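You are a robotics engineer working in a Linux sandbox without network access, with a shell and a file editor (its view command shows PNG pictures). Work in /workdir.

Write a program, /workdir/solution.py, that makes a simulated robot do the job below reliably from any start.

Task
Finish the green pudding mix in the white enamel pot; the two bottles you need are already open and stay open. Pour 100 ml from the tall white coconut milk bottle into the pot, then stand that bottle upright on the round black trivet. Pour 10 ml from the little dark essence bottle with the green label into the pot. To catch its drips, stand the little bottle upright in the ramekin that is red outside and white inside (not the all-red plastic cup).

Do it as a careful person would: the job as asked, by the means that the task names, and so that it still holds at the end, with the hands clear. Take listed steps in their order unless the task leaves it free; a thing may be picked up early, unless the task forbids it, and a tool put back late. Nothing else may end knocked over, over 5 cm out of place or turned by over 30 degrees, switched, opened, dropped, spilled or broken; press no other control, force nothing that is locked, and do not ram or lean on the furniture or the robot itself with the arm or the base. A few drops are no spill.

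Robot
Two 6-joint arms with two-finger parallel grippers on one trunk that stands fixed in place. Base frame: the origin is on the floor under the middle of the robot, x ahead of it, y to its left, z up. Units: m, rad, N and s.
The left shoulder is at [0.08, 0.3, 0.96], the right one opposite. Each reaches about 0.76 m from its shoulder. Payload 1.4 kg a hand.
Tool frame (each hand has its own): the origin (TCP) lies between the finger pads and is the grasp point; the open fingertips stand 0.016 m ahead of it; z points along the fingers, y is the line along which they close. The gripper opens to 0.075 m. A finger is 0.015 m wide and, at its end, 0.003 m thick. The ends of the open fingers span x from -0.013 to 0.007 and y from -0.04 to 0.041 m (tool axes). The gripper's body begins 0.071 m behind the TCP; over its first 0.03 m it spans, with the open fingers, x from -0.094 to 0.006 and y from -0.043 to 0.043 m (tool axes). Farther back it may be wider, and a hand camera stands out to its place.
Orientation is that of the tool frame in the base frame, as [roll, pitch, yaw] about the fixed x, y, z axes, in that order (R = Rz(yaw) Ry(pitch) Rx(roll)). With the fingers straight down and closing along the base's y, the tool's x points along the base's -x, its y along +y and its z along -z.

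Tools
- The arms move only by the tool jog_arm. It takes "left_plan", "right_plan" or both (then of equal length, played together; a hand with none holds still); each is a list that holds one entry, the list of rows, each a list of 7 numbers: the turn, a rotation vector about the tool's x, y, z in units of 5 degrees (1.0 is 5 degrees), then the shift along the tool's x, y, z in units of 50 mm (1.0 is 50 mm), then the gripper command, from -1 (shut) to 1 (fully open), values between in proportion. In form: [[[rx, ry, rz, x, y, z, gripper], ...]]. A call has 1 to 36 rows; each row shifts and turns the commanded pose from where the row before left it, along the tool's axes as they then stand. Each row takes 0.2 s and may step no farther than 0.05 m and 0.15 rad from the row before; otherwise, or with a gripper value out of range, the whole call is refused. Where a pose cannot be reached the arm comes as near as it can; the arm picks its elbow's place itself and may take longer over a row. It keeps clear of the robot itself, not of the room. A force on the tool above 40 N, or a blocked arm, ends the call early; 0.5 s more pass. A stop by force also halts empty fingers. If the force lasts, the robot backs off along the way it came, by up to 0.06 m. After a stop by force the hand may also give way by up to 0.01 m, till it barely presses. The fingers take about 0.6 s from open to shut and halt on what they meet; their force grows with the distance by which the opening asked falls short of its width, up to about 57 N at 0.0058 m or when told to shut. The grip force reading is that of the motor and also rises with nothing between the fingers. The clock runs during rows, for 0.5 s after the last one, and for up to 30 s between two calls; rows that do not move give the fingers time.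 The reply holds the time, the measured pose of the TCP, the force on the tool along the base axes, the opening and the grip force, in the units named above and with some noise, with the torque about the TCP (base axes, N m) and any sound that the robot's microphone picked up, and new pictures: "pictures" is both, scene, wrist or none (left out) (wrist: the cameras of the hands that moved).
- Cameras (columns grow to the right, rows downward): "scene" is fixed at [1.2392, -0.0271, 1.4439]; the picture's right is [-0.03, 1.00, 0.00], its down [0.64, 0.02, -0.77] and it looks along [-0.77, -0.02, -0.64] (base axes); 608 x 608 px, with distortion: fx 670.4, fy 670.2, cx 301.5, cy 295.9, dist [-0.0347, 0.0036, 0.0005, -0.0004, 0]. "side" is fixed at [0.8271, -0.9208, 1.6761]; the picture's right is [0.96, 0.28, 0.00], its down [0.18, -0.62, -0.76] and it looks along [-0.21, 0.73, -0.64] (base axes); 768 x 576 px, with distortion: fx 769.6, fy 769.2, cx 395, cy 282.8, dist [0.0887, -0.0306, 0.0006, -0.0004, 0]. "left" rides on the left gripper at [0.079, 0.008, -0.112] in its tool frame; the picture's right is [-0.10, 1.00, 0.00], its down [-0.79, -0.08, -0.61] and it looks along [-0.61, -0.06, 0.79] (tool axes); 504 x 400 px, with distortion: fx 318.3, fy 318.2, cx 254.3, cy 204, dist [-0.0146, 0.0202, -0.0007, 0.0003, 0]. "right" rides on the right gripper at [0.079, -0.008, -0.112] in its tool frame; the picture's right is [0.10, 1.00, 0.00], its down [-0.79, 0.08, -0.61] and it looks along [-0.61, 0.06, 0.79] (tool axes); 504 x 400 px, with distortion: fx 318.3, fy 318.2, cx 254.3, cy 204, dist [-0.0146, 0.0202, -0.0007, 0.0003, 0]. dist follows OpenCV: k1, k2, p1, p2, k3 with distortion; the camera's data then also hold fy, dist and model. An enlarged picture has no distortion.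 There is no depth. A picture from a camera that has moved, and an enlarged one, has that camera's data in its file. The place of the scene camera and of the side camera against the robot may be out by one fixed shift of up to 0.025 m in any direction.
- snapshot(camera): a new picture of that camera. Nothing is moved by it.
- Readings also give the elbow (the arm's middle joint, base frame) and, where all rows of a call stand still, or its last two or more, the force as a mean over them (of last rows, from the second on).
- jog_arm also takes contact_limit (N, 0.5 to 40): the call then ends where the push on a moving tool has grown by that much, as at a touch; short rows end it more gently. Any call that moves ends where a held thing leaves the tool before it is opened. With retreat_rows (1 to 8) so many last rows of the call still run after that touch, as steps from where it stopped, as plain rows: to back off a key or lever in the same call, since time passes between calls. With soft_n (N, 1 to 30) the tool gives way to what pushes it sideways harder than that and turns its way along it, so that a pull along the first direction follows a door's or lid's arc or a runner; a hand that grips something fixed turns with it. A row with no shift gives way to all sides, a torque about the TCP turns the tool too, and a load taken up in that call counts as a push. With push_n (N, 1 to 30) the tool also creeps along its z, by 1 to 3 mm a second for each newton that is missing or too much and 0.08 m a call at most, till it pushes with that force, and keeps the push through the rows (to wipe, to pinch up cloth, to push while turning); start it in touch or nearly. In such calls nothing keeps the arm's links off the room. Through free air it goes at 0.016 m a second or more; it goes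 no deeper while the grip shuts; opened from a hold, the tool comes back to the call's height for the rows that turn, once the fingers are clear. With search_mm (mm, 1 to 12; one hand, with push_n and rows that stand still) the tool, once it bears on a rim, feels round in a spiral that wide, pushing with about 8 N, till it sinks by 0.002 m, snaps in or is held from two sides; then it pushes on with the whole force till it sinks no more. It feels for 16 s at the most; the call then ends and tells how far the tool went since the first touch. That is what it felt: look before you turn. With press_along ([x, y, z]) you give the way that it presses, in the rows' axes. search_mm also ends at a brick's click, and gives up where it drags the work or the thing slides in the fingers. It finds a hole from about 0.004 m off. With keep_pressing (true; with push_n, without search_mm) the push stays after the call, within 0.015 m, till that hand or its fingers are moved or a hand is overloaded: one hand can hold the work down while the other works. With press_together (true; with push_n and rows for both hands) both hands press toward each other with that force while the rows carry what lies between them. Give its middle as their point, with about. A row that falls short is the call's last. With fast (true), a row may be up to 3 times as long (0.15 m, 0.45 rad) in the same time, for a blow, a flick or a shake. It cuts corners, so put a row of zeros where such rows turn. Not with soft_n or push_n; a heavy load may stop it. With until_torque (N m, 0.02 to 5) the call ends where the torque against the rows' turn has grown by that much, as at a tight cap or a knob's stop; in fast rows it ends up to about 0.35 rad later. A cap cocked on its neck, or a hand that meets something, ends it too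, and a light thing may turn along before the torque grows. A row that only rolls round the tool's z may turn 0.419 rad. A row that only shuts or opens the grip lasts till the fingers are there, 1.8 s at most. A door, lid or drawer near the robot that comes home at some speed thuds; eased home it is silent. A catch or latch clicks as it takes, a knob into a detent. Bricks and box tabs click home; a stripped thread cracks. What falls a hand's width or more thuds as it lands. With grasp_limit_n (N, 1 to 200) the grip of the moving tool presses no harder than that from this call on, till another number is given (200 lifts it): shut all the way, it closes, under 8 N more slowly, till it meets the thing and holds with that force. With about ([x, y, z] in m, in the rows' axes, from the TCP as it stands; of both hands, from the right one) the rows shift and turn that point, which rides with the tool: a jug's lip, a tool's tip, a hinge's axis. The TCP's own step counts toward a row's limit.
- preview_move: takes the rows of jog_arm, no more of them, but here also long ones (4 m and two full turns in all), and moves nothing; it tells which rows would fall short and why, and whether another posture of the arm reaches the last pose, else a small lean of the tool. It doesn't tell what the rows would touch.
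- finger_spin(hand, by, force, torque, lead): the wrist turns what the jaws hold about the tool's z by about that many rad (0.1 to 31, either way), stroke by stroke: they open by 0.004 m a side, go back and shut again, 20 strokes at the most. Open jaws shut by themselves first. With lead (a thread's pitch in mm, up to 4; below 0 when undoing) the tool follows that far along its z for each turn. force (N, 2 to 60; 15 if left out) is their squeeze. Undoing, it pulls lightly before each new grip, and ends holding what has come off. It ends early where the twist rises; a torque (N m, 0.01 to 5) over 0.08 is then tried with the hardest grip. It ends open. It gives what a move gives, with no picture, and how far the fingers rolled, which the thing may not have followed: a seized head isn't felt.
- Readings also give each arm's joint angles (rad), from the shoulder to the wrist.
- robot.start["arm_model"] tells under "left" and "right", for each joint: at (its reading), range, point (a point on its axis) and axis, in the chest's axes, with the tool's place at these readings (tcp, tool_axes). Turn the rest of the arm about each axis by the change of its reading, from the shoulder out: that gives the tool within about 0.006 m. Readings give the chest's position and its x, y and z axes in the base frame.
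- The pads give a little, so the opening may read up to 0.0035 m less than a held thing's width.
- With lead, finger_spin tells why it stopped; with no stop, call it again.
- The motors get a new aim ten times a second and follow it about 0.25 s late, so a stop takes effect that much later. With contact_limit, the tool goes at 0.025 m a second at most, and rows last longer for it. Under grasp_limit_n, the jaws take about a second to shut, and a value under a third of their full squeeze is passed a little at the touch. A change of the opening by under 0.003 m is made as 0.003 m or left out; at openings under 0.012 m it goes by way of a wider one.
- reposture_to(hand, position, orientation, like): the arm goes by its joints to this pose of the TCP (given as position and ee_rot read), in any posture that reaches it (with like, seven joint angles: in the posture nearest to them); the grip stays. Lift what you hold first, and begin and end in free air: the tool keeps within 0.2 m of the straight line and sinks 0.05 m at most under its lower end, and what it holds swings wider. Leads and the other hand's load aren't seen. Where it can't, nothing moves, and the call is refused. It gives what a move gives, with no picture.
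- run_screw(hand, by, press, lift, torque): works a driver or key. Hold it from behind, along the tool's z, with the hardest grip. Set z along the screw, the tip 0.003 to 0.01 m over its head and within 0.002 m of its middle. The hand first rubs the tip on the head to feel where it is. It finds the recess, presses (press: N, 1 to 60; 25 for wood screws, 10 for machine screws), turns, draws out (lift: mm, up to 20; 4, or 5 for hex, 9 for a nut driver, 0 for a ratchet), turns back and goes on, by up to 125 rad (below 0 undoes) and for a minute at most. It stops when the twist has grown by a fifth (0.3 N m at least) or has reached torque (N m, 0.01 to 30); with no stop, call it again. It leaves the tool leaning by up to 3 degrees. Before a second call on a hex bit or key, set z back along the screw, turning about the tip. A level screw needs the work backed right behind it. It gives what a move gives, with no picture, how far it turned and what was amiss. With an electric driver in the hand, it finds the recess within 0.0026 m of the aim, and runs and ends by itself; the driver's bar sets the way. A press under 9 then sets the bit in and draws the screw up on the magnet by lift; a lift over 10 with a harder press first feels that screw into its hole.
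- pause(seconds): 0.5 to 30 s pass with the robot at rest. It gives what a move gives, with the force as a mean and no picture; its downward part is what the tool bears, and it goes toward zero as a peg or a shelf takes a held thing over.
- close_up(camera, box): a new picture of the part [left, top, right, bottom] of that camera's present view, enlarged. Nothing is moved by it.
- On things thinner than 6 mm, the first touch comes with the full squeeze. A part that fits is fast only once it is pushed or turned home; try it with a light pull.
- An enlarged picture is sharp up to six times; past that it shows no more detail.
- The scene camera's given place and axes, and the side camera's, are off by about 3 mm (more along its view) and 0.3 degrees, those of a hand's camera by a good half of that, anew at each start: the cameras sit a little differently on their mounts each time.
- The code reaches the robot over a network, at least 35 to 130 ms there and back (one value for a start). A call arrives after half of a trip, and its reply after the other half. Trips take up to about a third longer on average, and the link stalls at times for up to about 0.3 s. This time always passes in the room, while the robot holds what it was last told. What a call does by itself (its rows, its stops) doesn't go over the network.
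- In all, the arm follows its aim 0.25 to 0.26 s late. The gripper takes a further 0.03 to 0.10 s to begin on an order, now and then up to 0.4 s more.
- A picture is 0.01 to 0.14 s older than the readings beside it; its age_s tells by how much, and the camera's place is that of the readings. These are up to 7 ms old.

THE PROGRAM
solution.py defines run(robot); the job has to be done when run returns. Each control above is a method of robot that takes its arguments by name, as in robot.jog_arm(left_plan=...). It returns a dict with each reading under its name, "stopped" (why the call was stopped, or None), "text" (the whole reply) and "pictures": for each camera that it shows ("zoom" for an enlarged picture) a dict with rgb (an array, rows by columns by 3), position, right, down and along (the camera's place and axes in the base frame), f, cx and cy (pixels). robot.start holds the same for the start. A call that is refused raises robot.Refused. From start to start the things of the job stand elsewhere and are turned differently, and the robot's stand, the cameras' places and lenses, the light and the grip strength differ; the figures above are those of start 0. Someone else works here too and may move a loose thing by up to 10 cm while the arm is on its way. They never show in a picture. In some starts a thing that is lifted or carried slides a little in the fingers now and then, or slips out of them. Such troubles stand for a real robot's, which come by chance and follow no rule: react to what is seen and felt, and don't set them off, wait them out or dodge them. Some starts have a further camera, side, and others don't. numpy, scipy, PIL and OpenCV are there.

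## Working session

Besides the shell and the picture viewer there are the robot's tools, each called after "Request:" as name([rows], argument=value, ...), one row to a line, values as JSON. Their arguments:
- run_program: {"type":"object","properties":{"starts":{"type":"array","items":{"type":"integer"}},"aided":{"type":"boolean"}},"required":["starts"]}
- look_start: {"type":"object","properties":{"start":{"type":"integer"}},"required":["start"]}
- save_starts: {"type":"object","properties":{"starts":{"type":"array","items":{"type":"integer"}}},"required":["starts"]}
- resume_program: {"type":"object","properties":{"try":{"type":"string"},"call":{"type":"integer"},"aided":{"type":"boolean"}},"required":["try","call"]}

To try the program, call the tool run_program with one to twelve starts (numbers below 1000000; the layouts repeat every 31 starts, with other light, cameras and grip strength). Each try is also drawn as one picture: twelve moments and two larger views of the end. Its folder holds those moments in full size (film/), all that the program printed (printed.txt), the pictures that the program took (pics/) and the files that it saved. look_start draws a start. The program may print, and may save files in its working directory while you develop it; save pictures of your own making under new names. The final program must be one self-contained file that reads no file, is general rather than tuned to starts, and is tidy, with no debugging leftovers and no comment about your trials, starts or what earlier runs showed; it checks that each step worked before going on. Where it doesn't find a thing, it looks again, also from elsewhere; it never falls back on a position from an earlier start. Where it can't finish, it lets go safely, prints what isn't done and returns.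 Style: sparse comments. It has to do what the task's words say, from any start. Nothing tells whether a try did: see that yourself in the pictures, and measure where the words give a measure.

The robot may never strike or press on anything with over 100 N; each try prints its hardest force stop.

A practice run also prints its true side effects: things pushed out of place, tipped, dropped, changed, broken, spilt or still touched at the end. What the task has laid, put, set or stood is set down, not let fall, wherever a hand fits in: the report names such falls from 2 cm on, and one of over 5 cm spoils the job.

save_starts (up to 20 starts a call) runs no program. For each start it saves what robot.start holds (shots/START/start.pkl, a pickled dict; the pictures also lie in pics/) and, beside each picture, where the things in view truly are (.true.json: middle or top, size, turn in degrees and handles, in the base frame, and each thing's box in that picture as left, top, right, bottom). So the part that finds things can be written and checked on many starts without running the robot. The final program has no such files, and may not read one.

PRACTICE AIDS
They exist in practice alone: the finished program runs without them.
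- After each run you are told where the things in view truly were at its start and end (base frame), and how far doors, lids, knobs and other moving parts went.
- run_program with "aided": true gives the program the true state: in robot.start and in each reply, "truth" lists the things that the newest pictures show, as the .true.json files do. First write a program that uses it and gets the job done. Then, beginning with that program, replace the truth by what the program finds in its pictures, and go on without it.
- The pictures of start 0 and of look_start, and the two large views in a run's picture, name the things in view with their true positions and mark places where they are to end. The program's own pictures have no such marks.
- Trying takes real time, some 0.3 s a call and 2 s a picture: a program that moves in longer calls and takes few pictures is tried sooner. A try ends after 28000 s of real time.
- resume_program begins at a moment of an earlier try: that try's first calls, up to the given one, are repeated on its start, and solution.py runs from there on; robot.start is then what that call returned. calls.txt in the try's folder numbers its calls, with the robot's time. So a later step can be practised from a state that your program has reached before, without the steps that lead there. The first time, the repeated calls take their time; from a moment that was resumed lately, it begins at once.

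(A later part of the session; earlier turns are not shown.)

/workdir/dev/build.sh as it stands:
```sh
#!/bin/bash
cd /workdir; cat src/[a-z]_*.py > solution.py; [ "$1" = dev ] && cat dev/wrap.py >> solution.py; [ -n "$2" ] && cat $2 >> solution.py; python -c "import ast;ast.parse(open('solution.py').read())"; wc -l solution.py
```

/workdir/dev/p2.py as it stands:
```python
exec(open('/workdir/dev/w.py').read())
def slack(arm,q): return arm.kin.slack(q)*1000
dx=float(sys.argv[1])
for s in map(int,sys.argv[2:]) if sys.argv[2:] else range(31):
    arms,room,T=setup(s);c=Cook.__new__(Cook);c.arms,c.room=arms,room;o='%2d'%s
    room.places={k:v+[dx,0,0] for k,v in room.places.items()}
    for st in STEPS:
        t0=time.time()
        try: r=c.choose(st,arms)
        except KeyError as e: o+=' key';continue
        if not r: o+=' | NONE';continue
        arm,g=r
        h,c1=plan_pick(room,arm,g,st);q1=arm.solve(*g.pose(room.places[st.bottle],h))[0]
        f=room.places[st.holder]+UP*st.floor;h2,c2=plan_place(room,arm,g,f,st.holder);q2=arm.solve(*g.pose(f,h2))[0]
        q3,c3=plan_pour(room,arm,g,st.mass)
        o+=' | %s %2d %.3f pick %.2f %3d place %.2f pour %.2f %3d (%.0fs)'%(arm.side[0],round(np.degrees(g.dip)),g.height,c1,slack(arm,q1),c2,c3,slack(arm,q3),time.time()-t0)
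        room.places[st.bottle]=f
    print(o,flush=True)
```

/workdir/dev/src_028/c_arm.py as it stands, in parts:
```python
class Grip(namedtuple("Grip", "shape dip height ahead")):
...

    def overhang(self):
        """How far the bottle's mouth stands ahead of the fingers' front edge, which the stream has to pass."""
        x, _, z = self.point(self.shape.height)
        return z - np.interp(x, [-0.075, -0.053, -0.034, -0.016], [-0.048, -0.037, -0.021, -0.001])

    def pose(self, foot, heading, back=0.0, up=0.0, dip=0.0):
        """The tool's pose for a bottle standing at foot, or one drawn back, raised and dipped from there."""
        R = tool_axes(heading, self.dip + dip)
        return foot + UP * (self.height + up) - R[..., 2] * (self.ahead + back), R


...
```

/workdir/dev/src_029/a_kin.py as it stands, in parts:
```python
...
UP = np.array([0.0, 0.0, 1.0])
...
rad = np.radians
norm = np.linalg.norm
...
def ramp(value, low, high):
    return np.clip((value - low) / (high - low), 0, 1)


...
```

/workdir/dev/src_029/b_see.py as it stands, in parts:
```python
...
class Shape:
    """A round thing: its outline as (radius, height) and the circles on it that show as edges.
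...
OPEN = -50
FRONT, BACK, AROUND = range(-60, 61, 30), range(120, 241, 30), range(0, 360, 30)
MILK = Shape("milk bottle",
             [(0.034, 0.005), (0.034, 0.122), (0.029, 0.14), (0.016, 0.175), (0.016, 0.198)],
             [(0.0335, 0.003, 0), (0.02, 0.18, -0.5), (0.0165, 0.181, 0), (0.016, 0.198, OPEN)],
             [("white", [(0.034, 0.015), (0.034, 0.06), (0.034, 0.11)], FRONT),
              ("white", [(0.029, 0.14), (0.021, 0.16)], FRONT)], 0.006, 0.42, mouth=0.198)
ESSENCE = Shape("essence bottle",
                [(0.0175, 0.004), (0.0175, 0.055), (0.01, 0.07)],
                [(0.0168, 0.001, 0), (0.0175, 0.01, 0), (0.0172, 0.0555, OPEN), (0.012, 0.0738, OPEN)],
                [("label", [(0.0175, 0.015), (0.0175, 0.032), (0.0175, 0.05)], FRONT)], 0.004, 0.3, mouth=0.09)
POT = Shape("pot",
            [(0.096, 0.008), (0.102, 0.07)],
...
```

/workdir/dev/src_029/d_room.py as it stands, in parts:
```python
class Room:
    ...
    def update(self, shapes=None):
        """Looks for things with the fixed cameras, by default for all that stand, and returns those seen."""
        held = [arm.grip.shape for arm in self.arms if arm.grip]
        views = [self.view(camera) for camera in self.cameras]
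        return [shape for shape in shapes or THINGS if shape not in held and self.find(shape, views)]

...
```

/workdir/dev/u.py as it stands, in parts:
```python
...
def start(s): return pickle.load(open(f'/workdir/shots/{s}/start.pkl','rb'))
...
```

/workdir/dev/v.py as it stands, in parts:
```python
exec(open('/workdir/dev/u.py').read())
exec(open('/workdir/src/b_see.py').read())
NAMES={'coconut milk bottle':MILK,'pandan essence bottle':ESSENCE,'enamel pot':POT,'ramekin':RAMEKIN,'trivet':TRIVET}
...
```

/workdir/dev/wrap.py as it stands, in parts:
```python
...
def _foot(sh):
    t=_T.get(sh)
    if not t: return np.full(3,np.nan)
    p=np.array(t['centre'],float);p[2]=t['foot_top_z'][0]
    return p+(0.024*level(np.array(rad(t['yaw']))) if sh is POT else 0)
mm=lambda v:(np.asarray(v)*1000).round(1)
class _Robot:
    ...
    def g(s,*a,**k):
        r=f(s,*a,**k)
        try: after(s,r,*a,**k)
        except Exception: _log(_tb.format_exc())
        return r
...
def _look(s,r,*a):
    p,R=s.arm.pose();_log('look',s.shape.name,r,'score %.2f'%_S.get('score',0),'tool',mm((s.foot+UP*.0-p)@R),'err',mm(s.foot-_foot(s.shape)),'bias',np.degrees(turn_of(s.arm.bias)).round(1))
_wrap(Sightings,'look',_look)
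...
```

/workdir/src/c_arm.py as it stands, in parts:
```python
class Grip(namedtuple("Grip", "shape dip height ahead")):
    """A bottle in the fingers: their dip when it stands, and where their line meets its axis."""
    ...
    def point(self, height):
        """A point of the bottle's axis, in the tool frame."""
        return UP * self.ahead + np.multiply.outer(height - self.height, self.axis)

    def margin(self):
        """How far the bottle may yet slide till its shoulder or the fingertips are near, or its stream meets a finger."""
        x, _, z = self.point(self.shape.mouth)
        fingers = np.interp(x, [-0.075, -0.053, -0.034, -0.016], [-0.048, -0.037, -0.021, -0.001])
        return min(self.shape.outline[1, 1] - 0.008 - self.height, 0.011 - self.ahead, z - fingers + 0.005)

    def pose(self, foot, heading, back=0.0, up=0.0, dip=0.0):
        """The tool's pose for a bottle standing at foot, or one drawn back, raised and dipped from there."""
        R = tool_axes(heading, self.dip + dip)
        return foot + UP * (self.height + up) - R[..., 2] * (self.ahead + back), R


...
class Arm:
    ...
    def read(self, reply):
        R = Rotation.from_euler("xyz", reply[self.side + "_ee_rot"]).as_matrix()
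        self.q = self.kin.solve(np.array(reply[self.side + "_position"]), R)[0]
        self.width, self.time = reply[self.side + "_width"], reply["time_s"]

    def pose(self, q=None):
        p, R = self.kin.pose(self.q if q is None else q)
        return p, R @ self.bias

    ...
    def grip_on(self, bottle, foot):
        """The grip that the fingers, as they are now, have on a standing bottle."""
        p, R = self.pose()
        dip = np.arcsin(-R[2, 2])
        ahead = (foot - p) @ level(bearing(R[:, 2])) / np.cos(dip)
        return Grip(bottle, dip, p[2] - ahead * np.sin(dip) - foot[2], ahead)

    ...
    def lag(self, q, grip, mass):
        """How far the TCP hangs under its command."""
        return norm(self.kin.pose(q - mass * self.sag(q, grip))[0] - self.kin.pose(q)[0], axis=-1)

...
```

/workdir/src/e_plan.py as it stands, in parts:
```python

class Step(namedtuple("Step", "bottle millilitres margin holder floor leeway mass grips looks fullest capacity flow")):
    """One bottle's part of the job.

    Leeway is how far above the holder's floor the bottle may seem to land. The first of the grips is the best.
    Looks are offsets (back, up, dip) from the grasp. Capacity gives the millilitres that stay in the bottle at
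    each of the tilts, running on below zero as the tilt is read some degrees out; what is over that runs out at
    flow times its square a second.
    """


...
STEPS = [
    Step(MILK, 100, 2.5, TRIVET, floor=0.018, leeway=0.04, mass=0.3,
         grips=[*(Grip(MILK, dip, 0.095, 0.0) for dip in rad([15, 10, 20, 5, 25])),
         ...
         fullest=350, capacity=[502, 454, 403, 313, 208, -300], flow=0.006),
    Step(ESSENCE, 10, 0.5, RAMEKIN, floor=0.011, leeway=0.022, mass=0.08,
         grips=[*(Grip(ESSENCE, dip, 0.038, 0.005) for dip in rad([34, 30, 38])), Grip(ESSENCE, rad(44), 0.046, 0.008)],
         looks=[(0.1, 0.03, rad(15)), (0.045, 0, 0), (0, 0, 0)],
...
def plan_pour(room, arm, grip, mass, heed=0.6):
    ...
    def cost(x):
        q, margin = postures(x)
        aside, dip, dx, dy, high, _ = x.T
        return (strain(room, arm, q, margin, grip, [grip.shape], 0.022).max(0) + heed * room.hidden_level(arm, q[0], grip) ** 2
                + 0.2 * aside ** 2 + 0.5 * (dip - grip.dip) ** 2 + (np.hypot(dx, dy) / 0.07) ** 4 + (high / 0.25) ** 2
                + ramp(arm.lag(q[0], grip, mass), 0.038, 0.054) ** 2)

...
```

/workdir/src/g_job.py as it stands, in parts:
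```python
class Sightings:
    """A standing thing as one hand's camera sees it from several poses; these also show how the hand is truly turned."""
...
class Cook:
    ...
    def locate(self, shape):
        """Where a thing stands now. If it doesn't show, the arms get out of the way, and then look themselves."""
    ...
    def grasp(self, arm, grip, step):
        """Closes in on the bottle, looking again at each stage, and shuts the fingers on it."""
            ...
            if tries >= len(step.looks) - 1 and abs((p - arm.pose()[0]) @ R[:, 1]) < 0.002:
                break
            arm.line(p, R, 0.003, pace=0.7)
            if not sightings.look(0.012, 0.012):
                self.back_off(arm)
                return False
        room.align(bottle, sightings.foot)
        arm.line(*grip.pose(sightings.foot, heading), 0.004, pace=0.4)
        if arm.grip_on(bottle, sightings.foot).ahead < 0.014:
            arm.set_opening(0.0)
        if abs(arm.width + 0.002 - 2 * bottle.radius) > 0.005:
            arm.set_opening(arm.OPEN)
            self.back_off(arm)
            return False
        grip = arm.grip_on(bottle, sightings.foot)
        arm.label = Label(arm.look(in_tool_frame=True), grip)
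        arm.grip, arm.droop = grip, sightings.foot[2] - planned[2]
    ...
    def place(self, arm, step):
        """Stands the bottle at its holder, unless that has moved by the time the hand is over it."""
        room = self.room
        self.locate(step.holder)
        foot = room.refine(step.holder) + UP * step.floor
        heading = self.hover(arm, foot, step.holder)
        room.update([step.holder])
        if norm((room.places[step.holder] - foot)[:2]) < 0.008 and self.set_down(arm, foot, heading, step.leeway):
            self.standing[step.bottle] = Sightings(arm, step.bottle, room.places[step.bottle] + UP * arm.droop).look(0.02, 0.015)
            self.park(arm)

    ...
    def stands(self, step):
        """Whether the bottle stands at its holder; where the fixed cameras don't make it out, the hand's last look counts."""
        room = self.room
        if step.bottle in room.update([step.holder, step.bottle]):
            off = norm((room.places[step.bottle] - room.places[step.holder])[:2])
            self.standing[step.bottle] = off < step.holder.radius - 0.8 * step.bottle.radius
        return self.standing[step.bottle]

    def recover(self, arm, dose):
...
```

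```bash
cd /workdir && python - <<'E'
p='src/b_see.py';s=open(p).read()
s=s.replace('''POT = Shape("pot",''','''ESSENCE_TOP = Shape("top of the essence bottle",
                    [(0.0175, 0.032), (0.0175, 0.055), (0.01, 0.07)],
                    [(0.0172, 0.0555, OPEN), (0.012, 0.0738, OPEN)],
                    [("label", [(0.0175, 0.04), (0.0175, 0.05)], FRONT)], 0.003, 0.3)
POT = Shape("pot",''')
open(p,'w').write(s)

p='src/e_plan.py';s=open(p).read()
s=s.replace('"bottle millilitres margin holder floor','"bottle top millilitres margin holder floor')
s=s.replace('''    Leeway is how far above the holder's floor the bottle may seem to land. The first of the grips is the best.
    Looks are offsets (back, up, dip) from the grasp. Capacity gives the millilitres that stay in the bottle at
    each of the tilts, running on below zero as the tilt is read some degrees out; what is over that runs out at
    flow times its square a second.
''','''    Top is what shows of the bottle at its holder, and leeway how far above the holder's floor it may seem to land.
    The first of the grips is the best. Looks are offsets (back, up, dip) from the grasp. Capacity gives the
    millilitres that stay in the bottle at each of the tilts, running on below zero as the tilt is read some
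    degrees out; what is over that runs out at flow times its square a second.
''')
s=s.replace('Step(MILK, 100,','Step(MILK, MILK, 100,').replace('Step(ESSENCE, 10,','Step(ESSENCE, ESSENCE_TOP, 10,')
s=s.replace('''grips=[*(Grip(ESSENCE, dip, 0.038, 0.005) for dip in rad([34, 30, 38])), Grip(ESSENCE, rad(44), 0.046, 0.008)],''',
'''grips=[Grip(ESSENCE, dip, 0.04, 0.007) for dip in rad([30, 33, 36, 39])],''')
s=s.replace('''                + ramp(arm.lag(q[0], grip, mass), 0.038, 0.054) ** 2)''','''                + ramp(arm.lag(q[0], grip, mass), 0.038, 0.054) ** 2 + 1.5 * ramp(grip.overhang() + 0.04 * np.tan(dip), 0.03, 0) ** 2)''')
open(p,'w').write(s)

p='src/c_arm.py';s=open(p).read()
a=s.index('    def margin(self):');b=s.index('    def pose(self, foot, heading')
s=s[:a]+'''    def overhang(self):
        """How far the bottle's mouth stands ahead of the fingers' front edge, which the stream has to pass."""
        x, _, z = self.point(self.shape.mouth)
        return z - np.interp(x, [-0.075, -0.053, -0.034, -0.016], [-0.048, -0.037, -0.021, -0.001])

    def margin(self):
        """How far the bottle may yet slide till its shoulder or the fingertips are near, or its stream meets a finger."""
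        return min(self.shape.outline[1, 1] - 0.007 - self.height, 0.012 - self.ahead, self.overhang() + 0.002)

'''+s[b:]
open(p,'w').write(s)

p='src/g_job.py';s=open(p).read()
s=s.replace('arm.grip_on(bottle, sightings.foot).ahead < 0.014','arm.grip_on(bottle, sightings.foot).margin() > -0.003')
s=s.replace('Sightings(arm, step.bottle, room.places[step.bottle] + UP * arm.droop)','Sightings(arm, step.top, room.places[step.bottle] + UP * arm.droop)')
s=s.replace('''        if step.bottle in room.update([step.holder, step.bottle]):
            off = norm((room.places[step.bottle] - room.places[step.holder])[:2])
            self.standing[step.bottle] = off < step.holder.radius - 0.8 * step.bottle.radius
        return self.standing[step.bottle]
''','''        seen = step.bottle in room.update([step.holder, step.bottle])
        if seen or not self.standing[step.bottle]:
            foot = room.places[step.bottle] if seen else self.locate(step.bottle)
            off = norm((foot - room.places[step.holder])[:2])
            self.standing[step.bottle] = off < step.holder.radius - 0.8 * step.bottle.radius
        return self.standing[step.bottle]
''')
open(p,'w').write(s)
p='dev/wrap.py';s=open(p).read()
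s=s.replace("'err',mm(s.foot-_foot(s.shape))","'err',mm(s.foot-_foot(ESSENCE if s.shape is ESSENCE_TOP else s.shape))")
open(p,'w').write(s)
p='dev/p2.py';s=open(p).read()
s=s.replace("pour %.2f %3d (%.0fs)'","pour %.2f %3d dip %2.0f eff %2.0f'").replace("time.time()-t0)","np.degrees(q3[1:4].sum()-np.pi/2),1000*(g.overhang()+.04*np.tan(q3[1:4].sum()-np.pi/2)))")
open(p,'w').write(s)
E
(python dev/p2.py 0 $(seq 0 15) > dev/p2a.out &  python dev/p2.py 0 $(seq 16 30) > dev/p2b.out; wait); cat dev/p2a.out dev/p2b.out | sed 's/pick//g; s/place//g; s/pour//g'
```

```text
 0 | r 15 0.095  0.00  81  0.00  0.51   6 dip 14 eff 31 | l 33 0.040  0.06 365  0.00  0.36  21 dip 25 eff 26
 1 | r 15 0.095  0.03  37  0.00  0.40  11 dip 14 eff 32 | r 33 0.040  0.09  82  0.00  0.68   7 dip 15 eff 18
 2 | r 15 0.095  0.75  17  0.00  0.65   4 dip 15 eff 32 | l 33 0.040  0.05 342  0.00  0.49  70 dip 31 eff 32
 3 | r 15 0.095  0.08  50  0.00  0.34  20 dip 24 eff 39 | l 33 0.040  0.04 325  0.02  0.32  88 dip 30 eff 31
 4 | r 10 0.095  0.18  84  0.00  0.73   5 dip  4 eff 33 | l 33 0.040  0.04 340  0.00  0.41  39 dip 30 eff 30
 5 | r 15 0.108  0.16  41  0.00  0.37   5 dip 18 eff 42 | l 33 0.040  0.14 380  0.00  0.34  88 dip 28 eff 29
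 6 | r 15 0.095  0.00  61  0.00  0.44   5 dip 11 eff 29 | l 33 0.040  0.08 368  0.00  0.33  51 dip 30 eff 30
 7 | r 15 0.095  0.00 218  0.02  0.36  29 dip 26 eff 41 | l 33 0.040  0.04 299  0.08  0.45  28 dip 24 eff 25
 8 | r 15 0.108  0.16  65  0.00  0.57  13 dip 11 eff 37 | l 33 0.040  0.07 364  0.00  0.48  70 dip 27 eff 27
 9 | r 15 0.095  0.00  83  0.00  0.43   5 dip 11 eff 29 | l 33 0.040  0.04 284  0.00  0.31  68 dip 35 eff 35
10 | r 10 0.095  0.16  24  0.00  0.79   4 dip  7 eff 35 | l 33 0.040  0.04 273  0.00  0.36  29 dip 34 eff 34
11 | r  5 0.108  0.19  22  0.00  0.78   5 dip  3 eff 46 | l 33 0.040  0.09 172  0.00  0.54   5 dip 22 eff 24
12 | r 15 0.108  0.16  65  0.00  0.41  41 dip 23 eff 46 | l 33 0.040  0.06 370  0.06  0.33  95 dip 31 eff 32
13 | r  5 0.110  0.30  16  0.00  0.72   6 dip  2 eff 51 | l 33 0.040  0.04 322  0.00  0.52   6 dip 28 eff 28
14 | r 15 0.095  0.04  60  0.00  0.44   8 dip 16 eff 33 | l 33 0.040  0.06 367  0.00  0.34  22 dip 35 eff 36
15 | r 10 0.108  0.65  29  0.00  0.73   4 dip  5 eff 40 | l 33 0.040  0.04 268  0.04  0.38  31 dip 24 eff 26
16 | r 15 0.095  0.12  39  0.00  0.34  27 dip 18 eff 34 | l 33 0.040  0.08 358  0.00  0.30 106 dip 32 eff 33
17 | r 15 0.095  0.01 129  0.00  0.45   6 dip 20 eff 36 | l 33 0.040  0.04 222  0.02  0.32  33 dip 35 eff 36
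18 | r 15 0.095  0.27  44  0.00  0.41  10 dip 21 eff 36 | l 33 0.040  0.06 228  0.10  0.31  65 dip 29 eff 29
19 | r 15 0.095  0.06 147  0.00  0.37  16 dip 19 eff 35 | l 33 0.040  0.04 289  0.00  0.56  16 dip 22 eff 24
20 | l 10 0.108  0.15  22  0.00  0.32 106 dip 12 eff 45 | l 33 0.040  0.10 378  0.00  0.45  90 dip 29 eff 30
21 | r 15 0.108  0.16  65  0.00  0.34  37 dip 16 eff 40 | r 33 0.040  0.52 222  0.02  0.36   6 dip 24 eff 25
22 | r 15 0.095  0.25  32  0.00  0.47   6 dip 10 eff 28 | l 33 0.040  0.16 380  0.00  0.35   8 dip 26 eff 27
23 key | l 33 0.040  0.04 341  0.01  0.31  43 dip 35 eff 35
24 | l 15 0.095  0.16  28  0.00  0.33 121 dip 15 eff 32 | l 33 0.040  0.04 260  0.97  0.41  94 dip 35 eff 35
25 | r 15 0.095  0.00  83  0.00  0.35  16 dip 26 eff 41 | r 33 0.040  0.10 221  0.00  0.47  15 dip 28 eff 28
26 | r 15 0.108  0.16  39  0.00  0.46   8 dip  6 eff 33 | l 33 0.040  0.04 295  0.00  0.70  34 dip 24 eff 25
27 key | r 33 0.040  0.04 175  0.00  0.50  14 dip 35 eff 35
28 | l 15 0.095  0.26  28  0.01  0.31 121 dip 20 eff 36 | l 33 0.040  0.10 364  0.00  0.31  77 dip 38 eff 38
29 | r 15 0.095  0.00 296  0.00  0.37  82 dip 17 eff 34 | l 33 0.040  0.08 109  0.00  0.78   8 dip 20 eff 22
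30 | r 15 0.095  0.04  54  0.00  0.35  20 dip 16 eff 32 | r 33 0.040  0.04 148  0.00  0.54  19 dip 17 eff 19
```

```bash
cd /workdir && cat > dev/x_half.py <<'E'
_init=_Robot.__init__
def _noside(s,r):
    _init(s,r)
    if round(r.start['left_position'][0]*1e4)%2:
        s.start=dict(r.start);s.start['pictures']={k:v for k,v in r.start['pictures'].items() if k!='side'};print('side hidden')
_Robot.__init__=_noside
E
dev/build.sh dev; python dev/fake.py 24 | tail -3; dev/build.sh dev dev/x_half.py; cp -r src dev/src_031
```

```text
1431 solution.py
24 Measured: 100.0 of 100 ml poured from the milk bottle
Measured: 10.0 of 10 ml poured from the essence bottle
1437 solution.py
```

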